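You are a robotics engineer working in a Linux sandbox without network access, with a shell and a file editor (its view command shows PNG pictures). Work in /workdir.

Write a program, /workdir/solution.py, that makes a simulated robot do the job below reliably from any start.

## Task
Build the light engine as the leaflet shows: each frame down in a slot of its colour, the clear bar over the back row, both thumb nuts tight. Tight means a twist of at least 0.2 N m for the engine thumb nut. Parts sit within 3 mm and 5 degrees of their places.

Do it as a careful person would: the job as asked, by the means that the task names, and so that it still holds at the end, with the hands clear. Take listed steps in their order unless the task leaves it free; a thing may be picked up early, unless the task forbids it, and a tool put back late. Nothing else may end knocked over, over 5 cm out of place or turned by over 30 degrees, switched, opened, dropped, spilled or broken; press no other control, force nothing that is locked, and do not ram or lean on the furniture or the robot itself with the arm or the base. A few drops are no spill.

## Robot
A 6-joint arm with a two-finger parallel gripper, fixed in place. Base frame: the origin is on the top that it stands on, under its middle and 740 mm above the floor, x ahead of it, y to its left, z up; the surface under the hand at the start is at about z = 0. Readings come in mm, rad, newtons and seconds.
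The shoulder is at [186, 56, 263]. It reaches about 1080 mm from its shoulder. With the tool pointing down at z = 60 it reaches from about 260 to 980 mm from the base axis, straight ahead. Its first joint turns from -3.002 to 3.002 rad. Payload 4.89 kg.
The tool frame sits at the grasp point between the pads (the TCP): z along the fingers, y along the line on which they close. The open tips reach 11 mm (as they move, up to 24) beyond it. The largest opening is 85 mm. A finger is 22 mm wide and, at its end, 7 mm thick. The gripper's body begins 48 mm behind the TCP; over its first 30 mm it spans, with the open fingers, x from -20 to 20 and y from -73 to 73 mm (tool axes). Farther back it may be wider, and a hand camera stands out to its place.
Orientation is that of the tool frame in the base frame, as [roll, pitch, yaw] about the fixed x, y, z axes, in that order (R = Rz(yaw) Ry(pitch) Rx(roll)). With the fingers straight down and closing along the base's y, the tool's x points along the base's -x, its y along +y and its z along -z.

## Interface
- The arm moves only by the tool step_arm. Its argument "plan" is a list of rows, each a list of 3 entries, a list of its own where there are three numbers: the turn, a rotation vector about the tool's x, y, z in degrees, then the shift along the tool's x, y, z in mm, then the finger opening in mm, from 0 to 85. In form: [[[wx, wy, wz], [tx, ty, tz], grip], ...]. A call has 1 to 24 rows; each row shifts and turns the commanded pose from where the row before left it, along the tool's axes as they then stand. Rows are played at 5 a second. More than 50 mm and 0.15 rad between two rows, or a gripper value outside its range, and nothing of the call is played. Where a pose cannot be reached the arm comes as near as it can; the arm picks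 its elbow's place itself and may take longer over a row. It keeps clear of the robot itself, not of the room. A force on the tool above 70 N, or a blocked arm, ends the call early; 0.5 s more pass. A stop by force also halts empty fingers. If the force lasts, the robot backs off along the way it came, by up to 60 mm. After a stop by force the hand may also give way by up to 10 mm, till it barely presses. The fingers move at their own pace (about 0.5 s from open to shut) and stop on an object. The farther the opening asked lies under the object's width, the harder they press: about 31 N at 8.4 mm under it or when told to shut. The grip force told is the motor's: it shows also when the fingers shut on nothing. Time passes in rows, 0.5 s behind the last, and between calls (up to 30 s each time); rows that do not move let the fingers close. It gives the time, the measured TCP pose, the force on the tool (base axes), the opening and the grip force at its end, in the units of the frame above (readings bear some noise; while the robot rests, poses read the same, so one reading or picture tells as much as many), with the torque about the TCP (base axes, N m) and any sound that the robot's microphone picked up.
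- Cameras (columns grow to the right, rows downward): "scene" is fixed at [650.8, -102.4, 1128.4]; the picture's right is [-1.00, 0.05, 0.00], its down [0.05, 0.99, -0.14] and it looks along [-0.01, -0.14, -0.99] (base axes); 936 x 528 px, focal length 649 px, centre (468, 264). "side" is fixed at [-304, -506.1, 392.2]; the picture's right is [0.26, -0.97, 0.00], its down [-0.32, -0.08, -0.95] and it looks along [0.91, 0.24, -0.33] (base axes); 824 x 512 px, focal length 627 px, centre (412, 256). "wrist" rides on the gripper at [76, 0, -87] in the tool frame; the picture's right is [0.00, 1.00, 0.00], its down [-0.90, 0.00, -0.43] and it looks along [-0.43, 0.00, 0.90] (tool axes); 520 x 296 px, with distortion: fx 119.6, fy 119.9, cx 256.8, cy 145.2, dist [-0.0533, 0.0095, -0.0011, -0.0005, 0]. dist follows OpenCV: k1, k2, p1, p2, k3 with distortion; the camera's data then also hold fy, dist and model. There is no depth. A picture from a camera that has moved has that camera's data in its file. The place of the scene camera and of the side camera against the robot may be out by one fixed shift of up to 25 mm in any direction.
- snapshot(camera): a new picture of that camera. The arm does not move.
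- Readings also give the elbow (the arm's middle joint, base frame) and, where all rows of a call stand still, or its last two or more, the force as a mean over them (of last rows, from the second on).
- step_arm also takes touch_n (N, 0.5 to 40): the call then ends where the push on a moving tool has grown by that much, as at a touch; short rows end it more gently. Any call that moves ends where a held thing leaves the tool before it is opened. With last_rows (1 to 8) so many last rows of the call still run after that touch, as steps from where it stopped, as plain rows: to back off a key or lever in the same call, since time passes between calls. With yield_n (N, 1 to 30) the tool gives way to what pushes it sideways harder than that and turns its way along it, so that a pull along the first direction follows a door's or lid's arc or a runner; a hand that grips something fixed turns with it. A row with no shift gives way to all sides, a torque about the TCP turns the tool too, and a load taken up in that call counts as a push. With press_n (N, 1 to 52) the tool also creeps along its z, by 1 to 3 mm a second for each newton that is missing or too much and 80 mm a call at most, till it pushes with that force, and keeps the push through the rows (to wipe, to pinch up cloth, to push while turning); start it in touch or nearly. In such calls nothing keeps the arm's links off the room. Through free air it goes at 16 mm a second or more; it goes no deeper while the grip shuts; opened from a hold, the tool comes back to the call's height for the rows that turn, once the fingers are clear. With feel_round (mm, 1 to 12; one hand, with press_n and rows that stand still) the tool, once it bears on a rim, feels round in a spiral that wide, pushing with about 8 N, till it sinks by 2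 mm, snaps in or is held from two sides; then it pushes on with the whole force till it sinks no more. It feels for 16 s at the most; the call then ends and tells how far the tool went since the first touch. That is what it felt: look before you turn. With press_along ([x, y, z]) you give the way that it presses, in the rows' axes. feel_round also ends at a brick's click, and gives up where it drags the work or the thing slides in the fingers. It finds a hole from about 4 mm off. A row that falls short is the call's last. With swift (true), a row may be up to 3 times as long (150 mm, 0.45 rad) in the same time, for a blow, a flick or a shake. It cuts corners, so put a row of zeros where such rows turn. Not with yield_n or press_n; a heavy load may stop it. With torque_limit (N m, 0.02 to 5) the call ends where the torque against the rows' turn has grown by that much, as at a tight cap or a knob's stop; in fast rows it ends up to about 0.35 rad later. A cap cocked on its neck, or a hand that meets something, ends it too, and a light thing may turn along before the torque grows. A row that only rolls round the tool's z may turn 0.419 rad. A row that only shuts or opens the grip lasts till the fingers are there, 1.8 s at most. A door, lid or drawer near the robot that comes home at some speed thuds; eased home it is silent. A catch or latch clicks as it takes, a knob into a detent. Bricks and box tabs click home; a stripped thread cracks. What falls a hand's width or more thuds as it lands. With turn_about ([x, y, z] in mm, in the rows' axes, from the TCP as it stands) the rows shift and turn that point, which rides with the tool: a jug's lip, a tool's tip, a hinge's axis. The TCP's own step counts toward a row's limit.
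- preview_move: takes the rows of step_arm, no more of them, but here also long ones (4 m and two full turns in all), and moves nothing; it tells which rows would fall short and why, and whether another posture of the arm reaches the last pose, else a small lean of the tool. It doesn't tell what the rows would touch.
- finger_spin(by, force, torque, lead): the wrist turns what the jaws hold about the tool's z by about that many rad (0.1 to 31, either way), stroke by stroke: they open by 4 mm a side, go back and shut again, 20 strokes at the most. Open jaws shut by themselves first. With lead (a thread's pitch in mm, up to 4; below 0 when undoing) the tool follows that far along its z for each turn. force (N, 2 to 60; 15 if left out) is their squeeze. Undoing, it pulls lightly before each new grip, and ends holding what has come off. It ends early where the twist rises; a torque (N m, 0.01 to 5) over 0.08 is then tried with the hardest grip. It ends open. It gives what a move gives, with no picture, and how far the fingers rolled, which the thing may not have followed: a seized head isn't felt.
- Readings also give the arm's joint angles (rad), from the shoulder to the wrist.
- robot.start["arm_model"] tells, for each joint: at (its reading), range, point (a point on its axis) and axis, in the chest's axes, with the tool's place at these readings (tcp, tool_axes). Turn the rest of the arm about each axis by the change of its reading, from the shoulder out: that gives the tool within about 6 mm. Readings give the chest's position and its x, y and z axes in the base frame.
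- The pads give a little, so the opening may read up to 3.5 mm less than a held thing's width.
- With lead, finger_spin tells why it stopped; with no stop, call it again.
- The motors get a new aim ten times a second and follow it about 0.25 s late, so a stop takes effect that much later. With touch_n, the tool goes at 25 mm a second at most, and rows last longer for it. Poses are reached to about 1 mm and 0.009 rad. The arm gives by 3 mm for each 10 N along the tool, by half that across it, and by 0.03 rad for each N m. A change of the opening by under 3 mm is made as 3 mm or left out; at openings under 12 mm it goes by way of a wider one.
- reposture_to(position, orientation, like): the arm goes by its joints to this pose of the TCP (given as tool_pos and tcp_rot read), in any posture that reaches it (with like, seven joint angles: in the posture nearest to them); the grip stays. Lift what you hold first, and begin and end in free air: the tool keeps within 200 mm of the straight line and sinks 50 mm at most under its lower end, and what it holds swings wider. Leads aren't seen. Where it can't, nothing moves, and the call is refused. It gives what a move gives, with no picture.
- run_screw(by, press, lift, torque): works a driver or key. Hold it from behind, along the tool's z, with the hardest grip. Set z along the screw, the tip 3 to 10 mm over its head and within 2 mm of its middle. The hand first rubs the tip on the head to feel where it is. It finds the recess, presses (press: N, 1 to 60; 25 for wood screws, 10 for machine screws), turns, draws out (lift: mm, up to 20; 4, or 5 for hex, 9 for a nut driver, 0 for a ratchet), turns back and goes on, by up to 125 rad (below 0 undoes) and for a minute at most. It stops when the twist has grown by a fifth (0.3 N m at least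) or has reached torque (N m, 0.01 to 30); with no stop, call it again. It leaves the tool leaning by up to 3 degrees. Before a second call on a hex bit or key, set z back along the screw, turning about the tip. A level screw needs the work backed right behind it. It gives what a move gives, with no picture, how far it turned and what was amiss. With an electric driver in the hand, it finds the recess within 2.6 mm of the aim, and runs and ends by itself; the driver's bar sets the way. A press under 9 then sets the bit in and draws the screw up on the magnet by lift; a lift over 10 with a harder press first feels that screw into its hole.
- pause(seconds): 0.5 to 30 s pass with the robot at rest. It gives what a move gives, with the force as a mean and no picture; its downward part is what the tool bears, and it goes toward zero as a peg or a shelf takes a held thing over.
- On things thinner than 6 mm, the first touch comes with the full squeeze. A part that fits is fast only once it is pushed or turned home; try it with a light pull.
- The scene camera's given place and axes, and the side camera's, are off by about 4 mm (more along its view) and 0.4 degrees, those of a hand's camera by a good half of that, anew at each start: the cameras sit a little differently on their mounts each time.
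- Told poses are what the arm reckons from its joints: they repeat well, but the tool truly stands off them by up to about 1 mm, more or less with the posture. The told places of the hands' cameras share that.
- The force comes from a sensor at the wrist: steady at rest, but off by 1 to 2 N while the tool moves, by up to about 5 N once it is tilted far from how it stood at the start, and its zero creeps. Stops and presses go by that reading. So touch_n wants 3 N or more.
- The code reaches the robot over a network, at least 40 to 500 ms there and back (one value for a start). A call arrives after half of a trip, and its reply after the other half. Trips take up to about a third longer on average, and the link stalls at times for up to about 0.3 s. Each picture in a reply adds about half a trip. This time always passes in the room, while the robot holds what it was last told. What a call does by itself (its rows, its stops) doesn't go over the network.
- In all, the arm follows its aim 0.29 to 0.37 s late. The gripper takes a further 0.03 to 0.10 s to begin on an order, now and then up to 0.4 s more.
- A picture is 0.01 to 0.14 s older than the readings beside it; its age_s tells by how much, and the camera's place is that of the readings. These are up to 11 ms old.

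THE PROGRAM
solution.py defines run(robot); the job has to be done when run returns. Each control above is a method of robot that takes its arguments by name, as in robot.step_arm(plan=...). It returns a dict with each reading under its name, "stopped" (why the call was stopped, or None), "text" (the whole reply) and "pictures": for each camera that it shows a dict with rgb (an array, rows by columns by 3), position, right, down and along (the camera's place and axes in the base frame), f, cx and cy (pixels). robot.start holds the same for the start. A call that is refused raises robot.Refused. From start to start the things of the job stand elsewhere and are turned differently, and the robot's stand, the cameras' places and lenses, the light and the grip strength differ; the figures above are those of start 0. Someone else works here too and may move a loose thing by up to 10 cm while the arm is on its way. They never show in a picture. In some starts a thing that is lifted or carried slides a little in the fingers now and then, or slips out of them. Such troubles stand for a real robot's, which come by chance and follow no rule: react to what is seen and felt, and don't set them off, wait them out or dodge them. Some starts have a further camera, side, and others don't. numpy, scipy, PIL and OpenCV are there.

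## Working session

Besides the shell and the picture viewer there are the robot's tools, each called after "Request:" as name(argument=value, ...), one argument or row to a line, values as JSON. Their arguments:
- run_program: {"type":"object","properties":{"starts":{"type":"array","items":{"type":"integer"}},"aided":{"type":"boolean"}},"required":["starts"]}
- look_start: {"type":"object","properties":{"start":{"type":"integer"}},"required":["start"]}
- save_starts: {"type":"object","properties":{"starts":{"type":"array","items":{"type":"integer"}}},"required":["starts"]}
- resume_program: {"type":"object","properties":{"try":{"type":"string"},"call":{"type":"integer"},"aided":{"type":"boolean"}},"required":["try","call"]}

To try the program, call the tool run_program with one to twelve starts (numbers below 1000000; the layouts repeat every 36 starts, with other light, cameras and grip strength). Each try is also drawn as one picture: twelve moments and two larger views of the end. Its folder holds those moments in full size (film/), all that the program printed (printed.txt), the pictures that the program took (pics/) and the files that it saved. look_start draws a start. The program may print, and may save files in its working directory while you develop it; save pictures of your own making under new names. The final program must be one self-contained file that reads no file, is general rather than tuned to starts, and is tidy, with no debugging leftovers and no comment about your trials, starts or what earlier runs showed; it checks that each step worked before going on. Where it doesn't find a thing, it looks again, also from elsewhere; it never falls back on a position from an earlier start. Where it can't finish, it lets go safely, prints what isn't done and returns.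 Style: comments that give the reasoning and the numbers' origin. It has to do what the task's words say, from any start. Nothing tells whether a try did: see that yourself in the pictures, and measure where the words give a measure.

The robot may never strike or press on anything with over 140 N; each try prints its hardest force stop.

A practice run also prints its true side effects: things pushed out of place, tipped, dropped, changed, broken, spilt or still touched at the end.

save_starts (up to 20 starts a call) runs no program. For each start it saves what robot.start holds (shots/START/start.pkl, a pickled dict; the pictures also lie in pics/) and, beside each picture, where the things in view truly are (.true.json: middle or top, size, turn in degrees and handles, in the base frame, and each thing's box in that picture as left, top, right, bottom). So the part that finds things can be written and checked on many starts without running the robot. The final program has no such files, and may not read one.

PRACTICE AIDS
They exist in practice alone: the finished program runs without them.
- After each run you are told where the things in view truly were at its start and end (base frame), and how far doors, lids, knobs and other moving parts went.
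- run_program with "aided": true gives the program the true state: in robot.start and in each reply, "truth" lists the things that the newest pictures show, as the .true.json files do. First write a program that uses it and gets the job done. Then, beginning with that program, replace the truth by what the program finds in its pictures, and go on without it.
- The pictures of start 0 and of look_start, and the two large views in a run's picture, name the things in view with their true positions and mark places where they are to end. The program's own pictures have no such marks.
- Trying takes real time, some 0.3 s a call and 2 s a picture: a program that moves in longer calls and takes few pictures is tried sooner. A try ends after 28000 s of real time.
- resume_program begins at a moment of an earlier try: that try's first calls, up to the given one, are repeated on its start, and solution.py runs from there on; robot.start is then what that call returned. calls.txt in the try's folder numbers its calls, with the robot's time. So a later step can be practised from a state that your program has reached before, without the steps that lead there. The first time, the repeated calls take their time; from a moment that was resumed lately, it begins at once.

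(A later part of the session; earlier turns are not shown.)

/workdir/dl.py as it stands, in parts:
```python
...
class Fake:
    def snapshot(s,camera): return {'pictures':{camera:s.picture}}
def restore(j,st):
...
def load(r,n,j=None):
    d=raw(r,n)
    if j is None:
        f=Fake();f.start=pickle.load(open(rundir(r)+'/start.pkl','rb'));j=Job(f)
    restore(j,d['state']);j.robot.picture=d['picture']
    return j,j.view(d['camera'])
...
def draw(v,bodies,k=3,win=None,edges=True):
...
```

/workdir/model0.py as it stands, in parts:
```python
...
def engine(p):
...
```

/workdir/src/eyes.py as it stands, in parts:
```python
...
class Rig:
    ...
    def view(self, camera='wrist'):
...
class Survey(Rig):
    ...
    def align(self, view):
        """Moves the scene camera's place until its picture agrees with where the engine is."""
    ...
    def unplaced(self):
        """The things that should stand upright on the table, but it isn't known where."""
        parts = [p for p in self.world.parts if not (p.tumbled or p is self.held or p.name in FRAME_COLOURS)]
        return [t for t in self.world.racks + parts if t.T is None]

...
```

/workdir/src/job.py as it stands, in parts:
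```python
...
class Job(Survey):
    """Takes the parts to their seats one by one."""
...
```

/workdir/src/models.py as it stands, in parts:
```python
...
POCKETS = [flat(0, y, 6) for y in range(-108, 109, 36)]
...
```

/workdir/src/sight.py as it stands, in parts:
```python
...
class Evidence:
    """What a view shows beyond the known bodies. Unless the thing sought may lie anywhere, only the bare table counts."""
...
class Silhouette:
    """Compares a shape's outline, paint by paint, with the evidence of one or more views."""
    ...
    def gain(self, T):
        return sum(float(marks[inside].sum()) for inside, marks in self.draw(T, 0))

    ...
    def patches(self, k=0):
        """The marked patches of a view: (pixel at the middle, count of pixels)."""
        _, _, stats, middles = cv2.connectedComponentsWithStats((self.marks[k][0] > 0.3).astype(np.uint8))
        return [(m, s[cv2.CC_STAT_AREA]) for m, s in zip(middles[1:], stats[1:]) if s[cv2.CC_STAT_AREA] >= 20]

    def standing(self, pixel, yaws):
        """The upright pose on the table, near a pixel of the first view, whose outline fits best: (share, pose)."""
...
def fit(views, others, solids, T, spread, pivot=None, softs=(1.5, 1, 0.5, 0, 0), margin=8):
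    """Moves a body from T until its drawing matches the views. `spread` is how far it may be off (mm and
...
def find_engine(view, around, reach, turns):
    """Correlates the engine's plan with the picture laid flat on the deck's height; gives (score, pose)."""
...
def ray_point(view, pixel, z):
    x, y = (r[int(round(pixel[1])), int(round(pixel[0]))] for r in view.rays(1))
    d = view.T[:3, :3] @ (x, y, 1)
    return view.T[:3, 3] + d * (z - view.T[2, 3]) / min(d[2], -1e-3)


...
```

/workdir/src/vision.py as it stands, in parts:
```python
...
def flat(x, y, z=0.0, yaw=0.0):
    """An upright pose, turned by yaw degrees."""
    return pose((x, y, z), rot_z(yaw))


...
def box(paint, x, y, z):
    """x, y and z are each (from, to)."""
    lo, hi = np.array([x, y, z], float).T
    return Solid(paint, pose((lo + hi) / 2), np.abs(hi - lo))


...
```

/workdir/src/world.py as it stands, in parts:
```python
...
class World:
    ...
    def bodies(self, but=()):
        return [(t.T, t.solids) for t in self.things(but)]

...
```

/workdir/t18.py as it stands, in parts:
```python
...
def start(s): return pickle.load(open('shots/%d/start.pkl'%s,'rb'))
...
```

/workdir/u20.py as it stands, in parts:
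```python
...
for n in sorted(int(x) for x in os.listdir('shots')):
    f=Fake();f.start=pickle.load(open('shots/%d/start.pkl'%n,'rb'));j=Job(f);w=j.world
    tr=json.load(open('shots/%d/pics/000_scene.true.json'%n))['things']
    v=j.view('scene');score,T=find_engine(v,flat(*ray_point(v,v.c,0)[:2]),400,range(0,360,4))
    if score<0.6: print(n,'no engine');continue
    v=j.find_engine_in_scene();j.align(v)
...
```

```bash
cd /workdir && cat > u21.py <<'E'
from dl import *
import os,json
class Fake:
    def snapshot(s,camera): return {'pictures':{camera:s.start['pictures'][camera]}}
for n in map(int,sys.argv[1:]):
    f=Fake();f.start=pickle.load(open('shots/%d/start.pkl'%n,'rb'));j=Job(f);w=j.world
    v=j.view('scene');score,T=find_engine(v,flat(*ray_point(v,v.c,0)[:2]),400,range(0,360,4))
    if score<0.6: print(n,'no engine');continue
    w.engine.T=fit([v],[],w.engine.solids,T,(20,20,0,0,0,5),softs=(3,3,2,1))[0];j.align(v)
    e=Evidence(v,w.bodies());offers=[]
    frames=[box('grey',(-18,18),(Q[1,3]-3,Q[1,3]+3),(6,46)) for Q in POCKETS]
    for t in {t.name:t for t in j.unplaced()}.values():
        s=Silhouette(t.solids+(frames if t.name=='rack' else []),[e])
        for px,c in s.patches():
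            size=next(s.draw(flat(*ray_point(v,px,10)[:2]),0))[0].sum()
            if 0.3*size<c<25*size:
                sh,T=s.standing(px,range(0,{'nut':1,'lens':360}.get(t.name,180),15))
                if sh>0.6: offers.append((t.name,sh,s.gain(T),T))
    out=[]
    for a,b in itertools.combinations(offers,2):
        if a[0]!=b[0] and np.linalg.norm(a[3][:2,3]-b[3][:2,3])<45:
            out.append(' vs '.join('%s %.2f g%.0f k%.1f'%(o[0],o[1],o[2],o[1]*max(o[2],0)**.4) for o in (a,b)))
    print(n,' '.join('%s%.2f'%o[:2] for o in offers),'||',' ; '.join(out),flush=True)
E
export OMP_NUM_THREADS=1 OPENBLAS_NUM_THREADS=1; ls shots | sort -n | xargs -n 5 -P 2 python3 u21.py 2>&1 | sort -n
```

```text
0 rack0.93 rack0.87 rack0.67 prism0.61 prism0.92 prism0.65 prism0.64 fan0.68 fan0.61 bar0.63 bar0.90 nut0.94 nut0.95 || rack 0.87 g3033 k21.4 vs prism 0.61 g445 k7.0 ; rack 0.67 g1851 k13.7 vs prism 0.65 g379 k7.0 ; rack 0.67 g1851 k13.7 vs fan 0.61 g130 k4.3 ; rack 0.67 g1851 k13.7 vs bar 0.90 g3859 k24.5 ; prism 0.92 g399 k10.0 vs fan 0.68 g186 k5.5 ; prism 0.65 g379 k7.0 vs fan 0.61 g130 k4.3 ; prism 0.65 g379 k7.0 vs bar 0.90 g3859 k24.5 ; fan 0.61 g130 k4.3 vs bar 0.90 g3859 k24.5
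1 rack0.94 rack0.63 rack0.66 prism0.61 prism0.94 prism0.65 prism0.70 fan0.66 fan0.72 fan0.88 lens0.79 bar0.66 bar0.89 || rack 0.94 g3704 k25.1 vs bar 0.66 g2314 k14.7 ; rack 0.63 g1523 k11.8 vs prism 0.65 g406 k7.2 ; rack 0.66 g1825 k13.4 vs bar 0.89 g3829 k24.3 ; prism 0.61 g495 k7.3 vs fan 0.66 g431 k7.5 ; prism 0.61 g495 k7.3 vs lens 0.79 g734 k11.1 ; prism 0.94 g468 k11.0 vs fan 0.72 g251 k6.5 ; prism 0.70 g188 k5.7 vs fan 0.88 g216 k7.5 ; fan 0.66 g431 k7.5 vs lens 0.79 g734 k11.1
2 rack0.89 rack0.89 rack0.66 prism0.72 prism0.67 prism0.92 lens0.81 bar0.74 bar0.87 nut0.94 nut0.90 || rack 0.66 g1412 k12.0 vs prism 0.67 g338 k6.9 ; rack 0.66 g1412 k12.0 vs bar 0.87 g2947 k21.3 ; prism 0.67 g338 k6.9 vs bar 0.87 g2947 k21.3
3 rack0.86 rack0.94 rack0.68 prism0.95 prism0.66 fan0.64 fan0.75 fan0.61 fan0.63 fan0.90 lens0.81 bar0.66 bar0.91 nut0.91 nut0.88 nut0.67 || rack 0.86 g3224 k21.7 vs fan 0.61 g105 k4.0 ; rack 0.94 g4322 k26.8 vs bar 0.66 g2994 k16.3 ; rack 0.94 g4322 k26.8 vs nut 0.67 g140 k4.8 ; rack 0.68 g2341 k15.1 vs prism 0.66 g487 k7.9 ; rack 0.68 g2341 k15.1 vs fan 0.63 g308 k6.2 ; rack 0.68 g2341 k15.1 vs bar 0.91 g4843 k27.0 ; prism 0.95 g485 k11.3 vs fan 0.75 g294 k7.3 ; prism 0.66 g487 k7.9 vs fan 0.63 g308 k6.2 ; prism 0.66 g487 k7.9 vs bar 0.91 g4843 k27.0 ; fan 0.63 g308 k6.2 vs bar 0.91 g4843 k27.0
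5 rack0.94 rack0.86 rack0.65 prism0.65 prism0.71 prism0.94 fan0.62 fan0.91 fan0.77 lens0.77 bar0.67 bar0.65 bar0.89 nut0.73 nut0.60 nut0.97 nut0.92 || rack 0.94 g2995 k23.0 vs bar 0.67 g1961 k14.0 ; rack 0.65 g1486 k12.0 vs prism 0.65 g393 k7.1 ; rack 0.65 g1486 k12.0 vs fan 0.77 g265 k7.1 ; rack 0.65 g1486 k12.0 vs bar 0.89 g3264 k22.6 ; prism 0.65 g393 k7.1 vs fan 0.77 g265 k7.1 ; prism 0.65 g393 k7.1 vs bar 0.89 g3264 k22.6 ; prism 0.71 g208 k6.0 vs fan 0.91 g302 k8.9 ; fan 0.62 g374 k6.7 vs lens 0.77 g632 k10.2 ; fan 0.77 g265 k7.1 vs bar 0.89 g3264 k22.6 ; bar 0.65 g1933 k13.4 vs nut 0.60 g84 k3.5
6 rack0.85 rack0.66 rack0.94 prism0.93 prism0.87 prism0.61 prism0.60 fan0.70 fan0.72 fan0.61 fan0.75 fan0.89 fan0.61 fan0.68 lens0.85 bar0.64 bar0.85 bar0.60 nut0.87 nut0.89 nut0.62 || rack 0.85 g2199 k18.5 vs fan 0.72 g113 k4.8 ; rack 0.85 g2199 k18.5 vs fan 0.61 g68 k3.3 ; rack 0.66 g1429 k12.1 vs prism 0.61 g340 k6.3 ; rack 0.66 g1429 k12.1 vs fan 0.61 g216 k5.3 ; rack 0.66 g1429 k12.1 vs bar 0.85 g2707 k20.0 ; rack 0.94 g3199 k23.8 vs bar 0.60 g1551 k11.4 ; rack 0.94 g3199 k23.8 vs nut 0.62 g81 k3.6 ; prism 0.93 g325 k9.4 vs fan 0.75 g181 k6.0 ; prism 0.87 g330 k8.8 vs fan 0.89 g273 k8.3 ; prism 0.61 g340 k6.3 vs fan 0.61 g216 k5.3 ; prism 0.61 g340 k6.3 vs bar 0.85 g2707 k20.0 ; prism 0.60 g453 k7.0 vs fan 0.68 g362 k7.2 ; prism 0.60 g453 k7.0 vs lens 0.85 g774 k12.1 ; fan 0.72 g113 k4.8 vs bar 0.64 g1525 k11.9 ; fan 0.61 g216 k5.3 vs bar 0.85 g2707 k20.0 ; fan 0.68 g362 k7.2 vs lens 0.85 g774 k12.1 ; bar 0.60 g1551 k11.4 vs nut 0.62 g81 k3.6
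7 rack0.92 rack0.65 rack0.89 prism0.66 prism0.64 prism0.91 prism0.71 fan0.79 fan0.77 fan0.93 lens0.82 bar0.60 bar0.88 bar0.63 nut0.98 nut0.97 || rack 0.92 g5002 k27.9 vs bar 0.60 g2391 k13.5 ; rack 0.65 g2102 k13.9 vs prism 0.64 g492 k7.6 ; rack 0.65 g2102 k13.9 vs bar 0.88 g4618 k25.7 ; prism 0.66 g687 k9.1 vs fan 0.79 g584 k10.1 ; prism 0.66 g687 k9.1 vs fan 0.77 g574 k9.8 ; prism 0.66 g687 k9.1 vs lens 0.82 g1065 k13.4 ; prism 0.64 g492 k7.6 vs bar 0.88 g4618 k25.7 ; prism 0.71 g368 k7.5 vs fan 0.93 g537 k11.5 ; fan 0.79 g584 k10.1 vs lens 0.82 g1065 k13.4 ; fan 0.77 g574 k9.8 vs lens 0.82 g1065 k13.4
8 rack0.93 rack0.65 rack0.89 prism0.83 prism0.64 prism0.96 fan0.74 fan0.91 lens0.75 bar0.85 bar0.61 nut0.96 nut0.94 || rack 0.65 g1449 k12.0 vs prism 0.64 g368 k6.7 ; rack 0.65 g1449 k12.0 vs bar 0.85 g2899 k20.6 ; prism 0.83 g241 k7.4 vs fan 0.91 g245 k8.2 ; prism 0.64 g368 k6.7 vs bar 0.85 g2899 k20.6 ; fan 0.74 g337 k7.6 vs lens 0.75 g533 k9.2
9 rack0.93 rack0.85 rack0.65 prism0.70 prism0.61 prism0.92 fan0.67 fan0.62 fan0.87 lens0.78 bar0.71 bar0.88 nut0.84 nut0.92 || rack 0.85 g2042 k18.0 vs fan 0.62 g59 k3.2 ; rack 0.65 g1145 k10.8 vs prism 0.61 g291 k5.9 ; rack 0.65 g1145 k10.8 vs bar 0.88 g2433 k19.8 ; prism 0.70 g145 k5.1 vs fan 0.87 g200 k7.3 ; prism 0.61 g291 k5.9 vs bar 0.88 g2433 k19.8 ; fan 0.67 g261 k6.2 vs lens 0.78 g468 k9.1
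10 rack0.85 rack0.95 rack0.66 prism0.82 prism0.62 prism0.60 fan0.65 fan0.88 fan0.60 fan0.76 fan0.65 lens0.82 bar0.62 bar0.90 nut0.65 nut0.88 || rack 0.85 g2631 k19.8 vs fan 0.60 g73 k3.4 ; rack 0.95 g3677 k25.3 vs bar 0.62 g1761 k12.4 ; rack 0.66 g1641 k12.8 vs prism 0.62 g385 k6.7 ; rack 0.66 g1641 k12.8 vs fan 0.65 g252 k5.9 ; rack 0.66 g1641 k12.8 vs bar 0.90 g3405 k23.2 ; prism 0.82 g302 k8.1 vs fan 0.88 g279 k8.4 ; prism 0.62 g385 k6.7 vs fan 0.65 g252 k5.9 ; prism 0.62 g385 k6.7 vs bar 0.90 g3405 k23.2 ; prism 0.60 g490 k7.2 vs fan 0.76 g418 k8.5 ; prism 0.60 g490 k7.2 vs lens 0.82 g839 k12.2 ; fan 0.65 g120 k4.4 vs nut 0.65 g102 k4.1 ; fan 0.76 g418 k8.5 vs lens 0.82 g839 k12.2 ; fan 0.65 g252 k5.9 vs bar 0.90 g3405 k23.2
11 rack0.84 rack0.94 rack0.65 prism0.93 prism0.66 prism0.62 prism0.62 prism0.65 fan0.60 fan0.74 fan0.77 fan0.88 fan0.61 lens0.85 bar0.65 bar0.88 nut0.64 nut0.86 nut0.86 nut0.60 || rack 0.84 g2807 k20.1 vs fan 0.60 g79 k3.5 ; rack 0.94 g3995 k25.8 vs nut 0.60 g86 k3.6 ; rack 0.65 g1699 k12.7 vs prism 0.66 g427 k7.4 ; rack 0.65 g1699 k12.7 vs fan 0.77 g306 k7.6 ; rack 0.65 g1699 k12.7 vs bar 0.88 g3717 k23.7 ; prism 0.93 g443 k10.7 vs fan 0.74 g230 k6.6 ; prism 0.66 g427 k7.4 vs fan 0.77 g306 k7.6 ; prism 0.66 g427 k7.4 vs bar 0.88 g3717 k23.7 ; prism 0.62 g117 k4.2 vs fan 0.88 g188 k7.2 ; prism 0.62 g512 k7.5 vs fan 0.61 g401 k6.7 ; prism 0.62 g512 k7.5 vs lens 0.85 g908 k13.0 ; fan 0.77 g306 k7.6 vs bar 0.88 g3717 k23.7 ; fan 0.61 g401 k6.7 vs lens 0.85 g908 k13.0
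12 rack0.95 rack0.87 rack0.69 prism0.62 prism0.96 prism0.64 fan0.74 fan0.65 fan0.62 fan0.67 fan0.90 lens0.84 lens0.62 bar0.71 bar0.64 bar0.92 nut0.93 nut0.95 nut0.61 || rack 0.87 g4184 k24.4 vs fan 0.65 g172 k5.1 ; rack 0.87 g4184 k24.4 vs fan 0.62 g129 k4.4 ; rack 0.69 g2622 k16.0 vs prism 0.64 g502 k7.7 ; rack 0.69 g2622 k16.0 vs lens 0.62 g526 k7.6 ; rack 0.69 g2622 k16.0 vs bar 0.92 g5463 k28.7 ; prism 0.62 g696 k8.5 vs fan 0.74 g589 k9.5 ; prism 0.62 g696 k8.5 vs lens 0.84 g1133 k14.0 ; prism 0.96 g610 k12.5 vs fan 0.67 g265 k6.3 ; prism 0.64 g502 k7.7 vs lens 0.62 g526 k7.6 ; prism 0.64 g502 k7.7 vs bar 0.92 g5463 k28.7 ; fan 0.74 g589 k9.5 vs lens 0.84 g1133 k14.0 ; fan 0.65 g172 k5.1 vs bar 0.64 g2848 k15.3 ; fan 0.65 g172 k5.1 vs nut 0.61 g125 k4.2 ; lens 0.62 g526 k7.6 vs bar 0.92 g5463 k28.7 ; bar 0.64 g2848 k15.3 vs nut 0.61 g125 k4.2
13 rack0.91 rack0.88 rack0.66 prism0.71 prism0.94 fan0.85 fan0.61 bar0.73 bar0.89 nut0.62 nut0.95 nut0.96 || rack 0.91 g3235 k23.0 vs bar 0.73 g2570 k16.8 ; rack 0.66 g1669 k12.8 vs bar 0.89 g3550 k23.4 ; prism 0.94 g399 k10.3 vs fan 0.61 g109 k4.0 ; bar 0.73 g2570 k16.8 vs nut 0.62 g77 k3.5
14 rack0.87 rack0.67 rack0.95 prism0.70 prism0.91 prism0.64 prism0.64 prism0.64 fan0.72 fan0.64 fan0.60 fan0.75 fan0.92 lens0.63 lens0.85 bar0.64 bar0.90 bar0.61 nut0.90 nut0.82 || rack 0.87 g2582 k20.2 vs fan 0.64 g68 k3.4 ; rack 0.87 g2582 k20.2 vs fan 0.60 g63 k3.2 ; rack 0.87 g2582 k20.2 vs bar 0.64 g1690 k12.4 ; rack 0.67 g1641 k12.9 vs prism 0.64 g420 k7.2 ; rack 0.67 g1641 k12.9 vs fan 0.75 g274 k7.1 ; rack 0.67 g1641 k12.9 vs bar 0.90 g3307 k23.0 ; rack 0.95 g4261 k26.9 vs bar 0.61 g1951 k12.7 ; prism 0.70 g394 k7.6 vs lens 0.63 g476 k7.4 ; prism 0.91 g355 k9.6 vs fan 0.72 g198 k5.9 ; prism 0.64 g420 k7.2 vs fan 0.75 g274 k7.1 ; prism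 0.64 g420 k7.2 vs bar 0.90 g3307 k23.0 ; prism 0.64 g449 k7.4 vs lens 0.85 g713 k11.8 ; prism 0.64 g133 k4.5 vs fan 0.92 g266 k8.6 ; fan 0.64 g68 k3.4 vs bar 0.64 g1690 k12.4 ; fan 0.75 g274 k7.1 vs bar 0.90 g3307 k23.0
15 rack0.84 rack0.61 rack0.94 prism0.90 prism0.61 fan0.74 fan0.73 fan0.83 lens0.83 bar0.89 bar0.61 nut0.79 nut0.85 || rack 0.61 g802 k8.8 vs fan 0.73 g229 k6.4 ; rack 0.61 g802 k8.8 vs bar 0.89 g2048 k18.7 ; rack 0.94 g2674 k22.1 vs bar 0.61 g1235 k10.6 ; prism 0.90 g203 k7.6 vs fan 0.74 g111 k4.8 ; prism 0.61 g74 k3.4 vs fan 0.83 g146 k6.1 ; fan 0.73 g229 k6.4 vs bar 0.89 g2048 k18.7
16 rack0.86 rack0.94 rack0.67 prism0.60 prism0.61 fan0.80 fan0.62 fan0.91 lens0.80 bar0.61 bar0.62 bar0.92 nut0.90 nut0.90 || rack 0.67 g1964 k14.0 vs prism 0.60 g405 k6.7 ; rack 0.67 g1964 k14.0 vs bar 0.92 g4116 k25.8 ; prism 0.60 g405 k6.7 vs bar 0.92 g4116 k25.8 ; prism 0.61 g124 k4.2 vs fan 0.91 g287 k8.8 ; fan 0.62 g428 k7.0 vs lens 0.80 g858 k12.0
17 rack0.85 rack0.67 rack0.96 prism0.96 prism0.64 prism0.62 prism0.72 fan0.61 fan0.74 fan0.63 fan0.62 fan0.68 fan0.91 lens0.80 bar0.89 bar0.64 nut0.90 nut0.90 || rack 0.85 g2677 k20.0 vs fan 0.63 g92 k3.8 ; rack 0.85 g2677 k20.0 vs fan 0.62 g77 k3.5 ; rack 0.67 g1835 k13.5 vs prism 0.64 g443 k7.4 ; rack 0.67 g1835 k13.5 vs fan 0.68 g312 k6.7 ; rack 0.67 g1835 k13.5 vs bar 0.89 g3660 k23.6 ; prism 0.96 g373 k10.2 vs fan 0.74 g222 k6.4 ; prism 0.64 g443 k7.4 vs fan 0.68 g312 k6.7 ; prism 0.64 g443 k7.4 vs bar 0.89 g3660 k23.6 ; prism 0.62 g551 k7.8 vs lens 0.80 g883 k12.1 ; prism 0.72 g264 k6.7 vs fan 0.91 g330 k9.3 ; fan 0.68 g312 k6.7 vs bar 0.89 g3660 k23.6
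18 rack0.94 rack0.87 rack0.68 prism0.62 prism0.62 prism0.94 prism0.75 prism0.68 fan0.65 fan0.69 fan0.93 fan0.66 lens0.81 bar0.63 bar0.67 bar0.92 nut0.62 nut0.93 nut0.94 || rack 0.94 g4800 k27.9 vs nut 0.62 g130 k4.4 ; rack 0.87 g4178 k24.5 vs prism 0.62 g605 k8.0 ; rack 0.68 g2542 k15.7 vs prism 0.68 g518 k8.3 ; rack 0.68 g2542 k15.7 vs fan 0.66 g312 k6.6 ; rack 0.68 g2542 k15.7 vs bar 0.92 g5316 k28.4 ; prism 0.62 g676 k8.4 vs fan 0.65 g577 k8.3 ; prism 0.62 g676 k8.4 vs lens 0.81 g1169 k13.6 ; prism 0.94 g557 k11.7 vs fan 0.69 g305 k6.8 ; prism 0.75 g367 k8.0 vs fan 0.93 g415 k10.3 ; prism 0.68 g518 k8.3 vs fan 0.66 g312 k6.6 ; prism 0.68 g518 k8.3 vs bar 0.92 g5316 k28.4 ; fan 0.65 g577 k8.3 vs lens 0.81 g1169 k13.6 ; fan 0.66 g312 k6.6 vs bar 0.92 g5316 k28.4 ; bar 0.63 g2305 k13.9 vs nut 0.62 g130 k4.4
19 rack0.93 rack0.87 rack0.66 prism0.66 prism0.92 prism0.64 fan0.84 fan0.61 lens0.84 bar0.62 bar0.88 nut0.91 nut0.96 nut0.60 || rack 0.93 g2915 k22.6 vs bar 0.62 g1409 k11.2 ; rack 0.93 g2915 k22.6 vs nut 0.60 g60 k3.1 ; rack 0.66 g1444 k12.1 vs prism 0.64 g338 k6.6 ; rack 0.66 g1444 k12.1 vs fan 0.61 g218 k5.3 ; rack 0.66 g1444 k12.1 vs bar 0.88 g2996 k21.6 ; prism 0.66 g145 k4.8 vs fan 0.84 g158 k6.3 ; prism 0.64 g338 k6.6 vs fan 0.61 g218 k5.3 ; prism 0.64 g338 k6.6 vs bar 0.88 g2996 k21.6 ; fan 0.61 g218 k5.3 vs bar 0.88 g2996 k21.6 ; bar 0.62 g1409 k11.2 vs nut 0.60 g60 k3.1
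20 rack0.93 rack0.85 rack0.66 rack0.68 prism0.80 prism0.95 prism0.61 fan0.87 fan0.79 fan0.79 fan0.64 lens0.77 lens0.64 bar0.68 bar0.67 bar0.91 nut0.91 nut0.93 || rack 0.68 g2235 k14.9 vs prism 0.61 g445 k7.0 ; rack 0.68 g2235 k14.9 vs fan 0.64 g257 k5.9 ; rack 0.68 g2235 k14.9 vs lens 0.64 g502 k7.7 ; rack 0.68 g2235 k14.9 vs bar 0.91 g4631 k26.6 ; prism 0.80 g314 k8.0 vs fan 0.87 g292 k8.4 ; prism 0.61 g445 k7.0 vs fan 0.64 g257 k5.9 ; prism 0.61 g445 k7.0 vs lens 0.64 g502 k7.7 ; prism 0.61 g445 k7.0 vs bar 0.91 g4631 k26.6 ; fan 0.79 g436 k9.0 vs lens 0.77 g741 k10.8 ; fan 0.79 g434 k9.0 vs lens 0.77 g741 k10.8 ; fan 0.64 g257 k5.9 vs lens 0.64 g502 k7.7 ; fan 0.64 g257 k5.9 vs bar 0.91 g4631 k26.6 ; lens 0.64 g502 k7.7 vs bar 0.91 g4631 k26.6
21 rack0.84 rack0.61 rack0.95 prism0.91 prism0.72 fan0.66 fan0.84 lens0.85 bar0.86 bar0.67 nut0.85 nut0.85 || rack 0.61 g817 k8.9 vs fan 0.66 g145 k4.9 ; rack 0.61 g817 k8.9 vs bar 0.86 g2003 k18.1 ; prism 0.72 g127 k5.0 vs fan 0.84 g131 k5.9 ; fan 0.66 g145 k4.9 vs bar 0.86 g2003 k18.1
22 rack0.92 rack0.87 rack0.67 prism0.62 prism0.66 prism0.95 fan0.68 fan0.62 fan0.92 fan0.66 fan0.66 lens0.75 lens0.60 bar0.66 bar0.60 bar0.91 nut0.64 nut0.90 nut0.93 || rack 0.87 g3460 k22.5 vs prism 0.62 g564 k7.8 ; rack 0.87 g3460 k22.5 vs bar 0.60 g1709 k11.9 ; rack 0.67 g2246 k14.8 vs prism 0.66 g481 k7.7 ; rack 0.67 g2246 k14.8 vs fan 0.66 g352 k6.9 ; rack 0.67 g2246 k14.8 vs lens 0.60 g517 k7.3 ; rack 0.67 g2246 k14.8 vs bar 0.91 g4730 k26.7 ; prism 0.62 g564 k7.8 vs bar 0.60 g1709 k11.9 ; prism 0.66 g481 k7.7 vs fan 0.66 g352 k6.9 ; prism 0.66 g481 k7.7 vs lens 0.60 g517 k7.3 ; prism 0.66 g481 k7.7 vs bar 0.91 g4730 k26.7 ; prism 0.95 g514 k11.5 vs fan 0.66 g211 k5.6 ; fan 0.62 g512 k7.5 vs lens 0.75 g860 k11.1 ; fan 0.66 g352 k6.9 vs lens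 0.60 g517 k7.3 ; fan 0.66 g352 k6.9 vs bar 0.91 g4730 k26.7 ; lens 0.60 g517 k7.3 vs bar 0.91 g4730 k26.7 ; bar 0.66 g2452 k15.0 vs nut 0.64 g120 k4.3
23 rack0.85 rack0.95 rack0.67 prism0.95 prism0.73 fan0.73 fan0.70 fan0.70 fan0.94 lens0.75 bar0.66 bar0.90 nut0.61 nut0.94 || rack 0.95 g3697 k25.5 vs bar 0.66 g2417 k14.9 ; rack 0.95 g3697 k25.5 vs nut 0.61 g79 k3.5 ; rack 0.67 g1733 k13.2 vs bar 0.90 g3533 k23.7 ; prism 0.95 g381 k10.2 vs fan 0.73 g210 k6.2 ; prism 0.73 g240 k6.5 vs fan 0.94 g316 k9.4 ; fan 0.70 g368 k7.4 vs lens 0.75 g666 k10.1 ; fan 0.70 g370 k7.4 vs lens 0.75 g666 k10.1
24 rack0.86 rack0.94 rack0.67 prism0.67 prism0.63 prism0.96 prism0.68 fan0.64 fan0.62 fan0.62 fan0.78 fan0.74 fan0.68 fan0.94 lens0.63 lens0.71 bar0.60 bar0.62 bar0.92 nut0.92 nut0.69 nut0.67 nut0.94 || rack 0.86 g3484 k22.4 vs fan 0.62 g109 k4.0 ; rack 0.86 g3484 k22.4 vs fan 0.62 g102 k3.9 ; rack 0.94 g4631 k27.6 vs bar 0.62 g2370 k14.0 ; rack 0.94 g4631 k27.6 vs nut 0.67 g161 k5.1 ; rack 0.67 g2260 k14.6 vs prism 0.67 g545 k8.4 ; rack 0.67 g2260 k14.6 vs fan 0.68 g437 k7.8 ; rack 0.67 g2260 k14.6 vs lens 0.63 g639 k8.3 ; rack 0.67 g2260 k14.6 vs bar 0.92 g4910 k27.5 ; prism 0.67 g545 k8.4 vs fan 0.68 g437 k7.8 ; prism 0.67 g545 k8.4 vs lens 0.63 g639 k8.3 ; prism 0.67 g545 k8.4 vs bar 0.92 g4910 k27.5 ; prism 0.63 g694 k8.6 vs fan 0.78 g580 k9.9 ; prism 0.63 g694 k8.6 vs fan 0.74 g559 k9.3 ; prism 0.63 g694 k8.6 vs lens 0.71 g902 k10.8 ; prism 0.68 g289 k6.6 vs fan 0.94 g451 k10.8 ; fan 0.64 g141 k4.6 vs nut 0.69 g154 k5.2 ; fan 0.62 g109 k4.0 vs bar 0.60 g1793 k12.1 ; fan 0.62 g109 k4.0 vs nut 0.69 g154 k5.2 ; fan 0.78 g580 k9.9 vs lens 0.71 g902 k10.8 ; fan 0.74 g559 k9.3 vs lens 0.71 g902 k10.8 ; fan 0.68 g437 k7.8 vs lens 0.63 g639 k8.3 ; fan 0.68 g437 k7.8 vs bar 0.92 g4910 k27.5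 ; lens 0.63 g639 k8.3 vs bar 0.92 g4910 k27.5 ; bar 0.60 g1793 k12.1 vs nut 0.69 g154 k5.2 ; bar 0.62 g2370 k14.0 vs nut 0.67 g161 k5.1
25 rack0.78 rack0.64 rack0.93 prism0.79 prism0.68 fan0.67 fan0.74 fan0.86 lens0.81 bar0.86 bar0.63 nut0.81 nut0.83 || rack 0.64 g1067 k10.4 vs fan 0.74 g208 k6.3 ; rack 0.64 g1067 k10.4 vs bar 0.86 g2106 k18.3 ; rack 0.93 g2704 k22.0 vs bar 0.63 g1297 k11.1 ; prism 0.79 g228 k7.0 vs fan 0.67 g96 k4.1 ; prism 0.68 g158 k5.1 vs fan 0.86 g165 k6.6 ; fan 0.74 g208 k6.3 vs bar 0.86 g2106 k18.3
26 rack0.92 rack0.87 rack0.63 prism0.71 prism0.62 prism0.90 fan0.68 fan0.86 lens0.79 bar0.64 bar0.85 nut0.93 nut0.93 || rack 0.63 g735 k8.8 vs prism 0.62 g222 k5.4 ; rack 0.63 g735 k8.8 vs bar 0.85 g1595 k16.3 ; prism 0.71 g108 k4.6 vs fan 0.86 g144 k6.3 ; prism 0.62 g222 k5.4 vs bar 0.85 g1595 k16.3 ; fan 0.68 g205 k5.7 vs lens 0.79 g346 k8.2
27 rack0.94 rack0.67 rack0.90 prism0.95 fan0.79 fan0.73 fan0.88 fan0.63 lens0.80 bar0.66 bar0.90 bar0.69 nut0.64 nut0.94 nut0.90 || rack 0.94 g3253 k23.8 vs nut 0.64 g83 k3.8 ; rack 0.67 g1756 k13.3 vs fan 0.63 g183 k5.1 ; rack 0.67 g1756 k13.3 vs bar 0.90 g3525 k23.6 ; fan 0.79 g356 k8.3 vs lens 0.80 g639 k10.7 ; fan 0.73 g322 k7.4 vs lens 0.80 g639 k10.7 ; fan 0.63 g183 k5.1 vs bar 0.90 g3525 k23.6 ; bar 0.66 g1951 k13.6 vs nut 0.64 g83 k3.8
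28 rack0.84 rack0.66 rack0.96 prism0.95 prism0.66 prism0.63 fan0.66 fan0.62 fan0.73 fan0.73 fan0.65 fan0.89 lens0.83 bar0.66 bar0.89 bar0.68 nut0.87 nut0.64 nut0.87 nut0.65 || rack 0.84 g2753 k19.9 vs fan 0.62 g107 k4.0 ; rack 0.84 g2753 k19.9 vs bar 0.66 g1998 k13.8 ; rack 0.66 g1920 k13.6 vs prism 0.66 g495 k7.8 ; rack 0.66 g1920 k13.6 vs fan 0.73 g369 k7.7 ; rack 0.66 g1920 k13.6 vs bar 0.89 g4031 k24.7 ; rack 0.96 g4440 k27.5 vs nut 0.65 g129 k4.5 ; prism 0.95 g460 k11.0 vs fan 0.73 g263 k6.8 ; prism 0.66 g495 k7.8 vs fan 0.73 g369 k7.7 ; prism 0.66 g495 k7.8 vs bar 0.89 g4031 k24.7 ; prism 0.63 g162 k4.8 vs fan 0.89 g276 k8.4 ; fan 0.62 g107 k4.0 vs bar 0.66 g1998 k13.8 ; fan 0.73 g369 k7.7 vs bar 0.89 g4031 k24.7 ; fan 0.65 g514 k7.8 vs lens 0.83 g1028 k13.3 ; bar 0.68 g3002 k16.8 vs nut 0.65 g129 k4.5
29 rack0.81 rack0.67 rack0.96 prism0.62 prism0.90 prism0.76 fan0.76 fan0.68 fan0.89 lens0.85 bar0.65 bar0.76 bar0.61 nut0.63 nut0.82 || rack 0.67 g1248 k11.6 vs prism 0.62 g351 k6.5 ; rack 0.67 g1248 k11.6 vs fan 0.76 g202 k6.3 ; rack 0.67 g1248 k11.6 vs bar 0.76 g1799 k15.3 ; rack 0.96 g3516 k25.2 vs bar 0.61 g1610 k11.7 ; prism 0.62 g351 k6.5 vs fan 0.76 g202 k6.3 ; prism 0.62 g351 k6.5 vs bar 0.76 g1799 k15.3 ; prism 0.90 g289 k8.7 vs fan 0.68 g109 k4.5 ; prism 0.76 g269 k7.2 vs fan 0.89 g286 k8.6 ; fan 0.76 g202 k6.3 vs bar 0.76 g1799 k15.3
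30 rack0.86 rack0.94 rack0.67 prism0.61 prism0.61 prism0.61 prism0.96 prism0.68 prism0.65 fan0.69 fan0.62 fan0.72 fan0.93 fan0.62 lens0.76 bar0.60 bar0.71 bar0.89 nut0.66 nut0.94 nut0.94 || rack 0.86 g3616 k22.7 vs prism 0.61 g606 k7.9 ; rack 0.94 g4670 k27.5 vs prism 0.61 g598 k7.8 ; rack 0.94 g4670 k27.5 vs nut 0.66 g147 k4.8 ; rack 0.67 g2719 k15.9 vs prism 0.65 g573 k8.3 ; rack 0.67 g2719 k15.9 vs fan 0.62 g305 k6.1 ; rack 0.67 g2719 k15.9 vs bar 0.89 g5464 k27.7 ; prism 0.61 g598 k7.8 vs nut 0.66 g147 k4.8 ; prism 0.96 g579 k12.3 vs fan 0.72 g333 k7.3 ; prism 0.68 g240 k6.1 vs fan 0.93 g377 k10.0 ; prism 0.65 g573 k8.3 vs fan 0.62 g305 k6.1 ; prism 0.65 g573 k8.3 vs bar 0.89 g5464 k27.7 ; fan 0.62 g629 k8.1 vs lens 0.76 g1032 k12.3 ; fan 0.62 g305 k6.1 vs bar 0.89 g5464 k27.7 ; bar 0.71 g3153 k17.7 vs nut 0.66 g147 k4.8
31 rack0.85 rack0.94 rack0.68 prism0.85 prism0.62 prism0.70 prism0.95 fan0.90 fan0.67 fan0.61 fan0.64 fan0.71 fan0.68 lens0.78 lens0.60 bar0.67 bar0.91 nut0.97 nut0.66 nut0.61 nut0.93 || rack 0.85 g3683 k22.7 vs fan 0.61 g160 k4.6 ; rack 0.94 g4901 k28.1 vs nut 0.66 g149 k4.9 ; rack 0.68 g2553 k15.7 vs prism 0.70 g559 k8.8 ; rack 0.68 g2553 k15.7 vs fan 0.68 g403 k7.5 ; rack 0.68 g2553 k15.7 vs lens 0.60 g600 k7.8 ; rack 0.68 g2553 k15.7 vs bar 0.91 g5416 k28.5 ; prism 0.85 g503 k10.2 vs fan 0.90 g432 k10.2 ; prism 0.62 g705 k8.5 vs fan 0.64 g586 k8.2 ; prism 0.62 g705 k8.5 vs lens 0.78 g1088 k12.8 ; prism 0.70 g559 k8.8 vs fan 0.68 g403 k7.5 ; prism 0.70 g559 k8.8 vs lens 0.60 g600 k7.8 ; prism 0.70 g559 k8.8 vs bar 0.91 g5416 k28.5 ; prism 0.95 g659 k12.7 vs fan 0.71 g336 k7.3 ; fan 0.64 g586 k8.2 vs lens 0.78 g1088 k12.8 ; fan 0.68 g403 k7.5 vs lens 0.60 g600 k7.8 ; fan 0.68 g403 k7.5 vs bar 0.91 g5416 k28.5 ; lens 0.60 g600 k7.8 vs bar 0.91 g5416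 k28.5 ; bar 0.67 g3158 k16.8 vs nut 0.66 g149 k4.9
32 rack0.85 rack0.93 rack0.66 prism0.75 prism0.94 fan0.84 fan0.77 fan0.64 lens0.81 bar0.63 bar0.62 bar0.88 nut0.92 nut0.85 nut0.60 nut0.60 || rack 0.85 g2345 k19.1 vs bar 0.63 g1481 k11.6 ; rack 0.93 g3003 k22.9 vs bar 0.62 g1500 k11.5 ; rack 0.66 g1545 k12.4 vs bar 0.88 g3149 k22.2 ; prism 0.75 g199 k6.3 vs fan 0.84 g178 k6.7 ; prism 0.94 g327 k9.5 vs fan 0.64 g132 k4.5 ; fan 0.77 g352 k8.0 vs lens 0.81 g667 k10.9 ; bar 0.62 g1500 k11.5 vs nut 0.60 g71 k3.3
33 rack0.94 rack0.88 rack0.66 prism0.64 prism0.93 prism0.61 fan0.89 fan0.77 fan0.61 fan0.62 lens0.79 bar0.62 bar0.89 nut0.92 nut0.90 || rack 0.88 g2938 k21.6 vs fan 0.61 g89 k3.7 ; rack 0.66 g1579 k12.6 vs prism 0.61 g344 k6.4 ; rack 0.66 g1579 k12.6 vs fan 0.62 g174 k4.9 ; rack 0.66 g1579 k12.6 vs bar 0.89 g3321 k22.9 ; prism 0.64 g126 k4.4 vs fan 0.89 g241 k8.0 ; prism 0.93 g410 k10.4 vs fan 0.77 g253 k7.0 ; prism 0.61 g344 k6.4 vs fan 0.62 g174 k4.9 ; prism 0.61 g344 k6.4 vs bar 0.89 g3321 k22.9 ; fan 0.62 g174 k4.9 vs bar 0.89 g3321 k22.9
34 rack0.94 rack0.63 rack0.89 prism0.69 prism0.90 fan0.87 fan0.61 fan0.67 lens0.78 bar0.69 bar0.87 nut0.97 nut0.89 || rack 0.94 g3038 k23.3 vs bar 0.69 g2028 k14.6 ; rack 0.63 g1113 k10.4 vs bar 0.87 g2512 k19.9 ; prism 0.69 g169 k5.3 vs fan 0.87 g202 k7.3 ; prism 0.90 g352 k9.4 vs fan 0.67 g178 k5.3 ; fan 0.61 g343 k6.3 vs lens 0.78 g680 k10.6
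35 rack0.89 rack0.94 rack0.67 prism0.68 prism0.60 prism0.62 prism0.93 fan0.64 fan0.65 fan0.71 fan0.89 lens0.87 bar0.63 bar0.90 nut0.89 nut0.98 || rack 0.89 g3822 k24.0 vs fan 0.64 g125 k4.4 ; rack 0.67 g2050 k14.1 vs prism 0.68 g440 k7.8 ; rack 0.67 g2050 k14.1 vs fan 0.71 g270 k6.6 ; rack 0.67 g2050 k14.1 vs bar 0.90 g4333 k25.5 ; prism 0.68 g440 k7.8 vs fan 0.71 g270 k6.6 ; prism 0.68 g440 k7.8 vs bar 0.90 g4333 k25.5 ; prism 0.60 g573 k7.6 vs fan 0.65 g469 k7.6 ; prism 0.60 g573 k7.6 vs lens 0.87 g1070 k14.2 ; prism 0.62 g135 k4.4 vs fan 0.89 g250 k8.1 ; fan 0.65 g469 k7.6 vs lens 0.87 g1070 k14.2 ; fan 0.71 g270 k6.6 vs bar 0.90 g4333 k25.5
36 rack0.93 rack0.65 rack0.91 prism0.92 fan0.73 fan0.81 fan0.70 lens0.73 bar0.60 bar0.87 nut0.94 nut0.95 || rack 0.65 g1093 k10.7 vs bar 0.87 g2193 k19.0 ; prism 0.92 g266 k8.6 vs fan 0.70 g119 k4.7 ; fan 0.73 g253 k6.7 vs lens 0.73 g428 k8.3
37 rack0.63 rack0.76 rack0.92 fan0.75 fan0.66 lens0.77 bar0.84 bar0.67 nut0.84 nut0.82 || rack 0.63 g887 k9.5 vs bar 0.84 g1842 k17.0 ; rack 0.92 g2214 k20.0 vs bar 0.67 g1309 k11.8 ; fan 0.66 g255 k6.0 vs lens 0.77 g455 k8.9
38 rack0.93 rack0.86 rack0.66 prism0.72 prism0.60 prism0.62 prism0.94 fan0.86 lens0.83 bar0.71 bar0.88 nut0.61 nut0.92 nut0.86 || rack 0.93 g2993 k22.8 vs nut 0.61 g64 k3.2 ; rack 0.66 g1523 k12.4 vs bar 0.88 g3174 k22.0 ; prism 0.72 g185 k5.8 vs fan 0.86 g236 k7.6 ; prism 0.60 g414 k6.7 vs lens 0.83 g671 k11.2 ; bar 0.71 g2129 k15.2 vs nut 0.61 g64 k3.2
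40 rack0.94 rack0.87 rack0.66 prism0.82 prism0.93 prism0.62 fan0.91 fan0.73 fan0.73 lens0.82 bar0.66 bar0.89 nut0.60 nut0.86 nut0.93 || rack 0.94 g3086 k23.4 vs nut 0.60 g70 k3.3 ; rack 0.66 g1488 k12.2 vs prism 0.62 g333 k6.3 ; rack 0.66 g1488 k12.2 vs bar 0.89 g3230 k22.6 ; prism 0.82 g272 k7.7 vs fan 0.91 g261 k8.4 ; prism 0.62 g333 k6.3 vs bar 0.89 g3230 k22.6 ; fan 0.73 g338 k7.5 vs lens 0.82 g624 k10.8 ; fan 0.73 g337 k7.5 vs lens 0.82 g624 k10.8 ; bar 0.66 g1909 k13.6 vs nut 0.60 g70 k3.3
```

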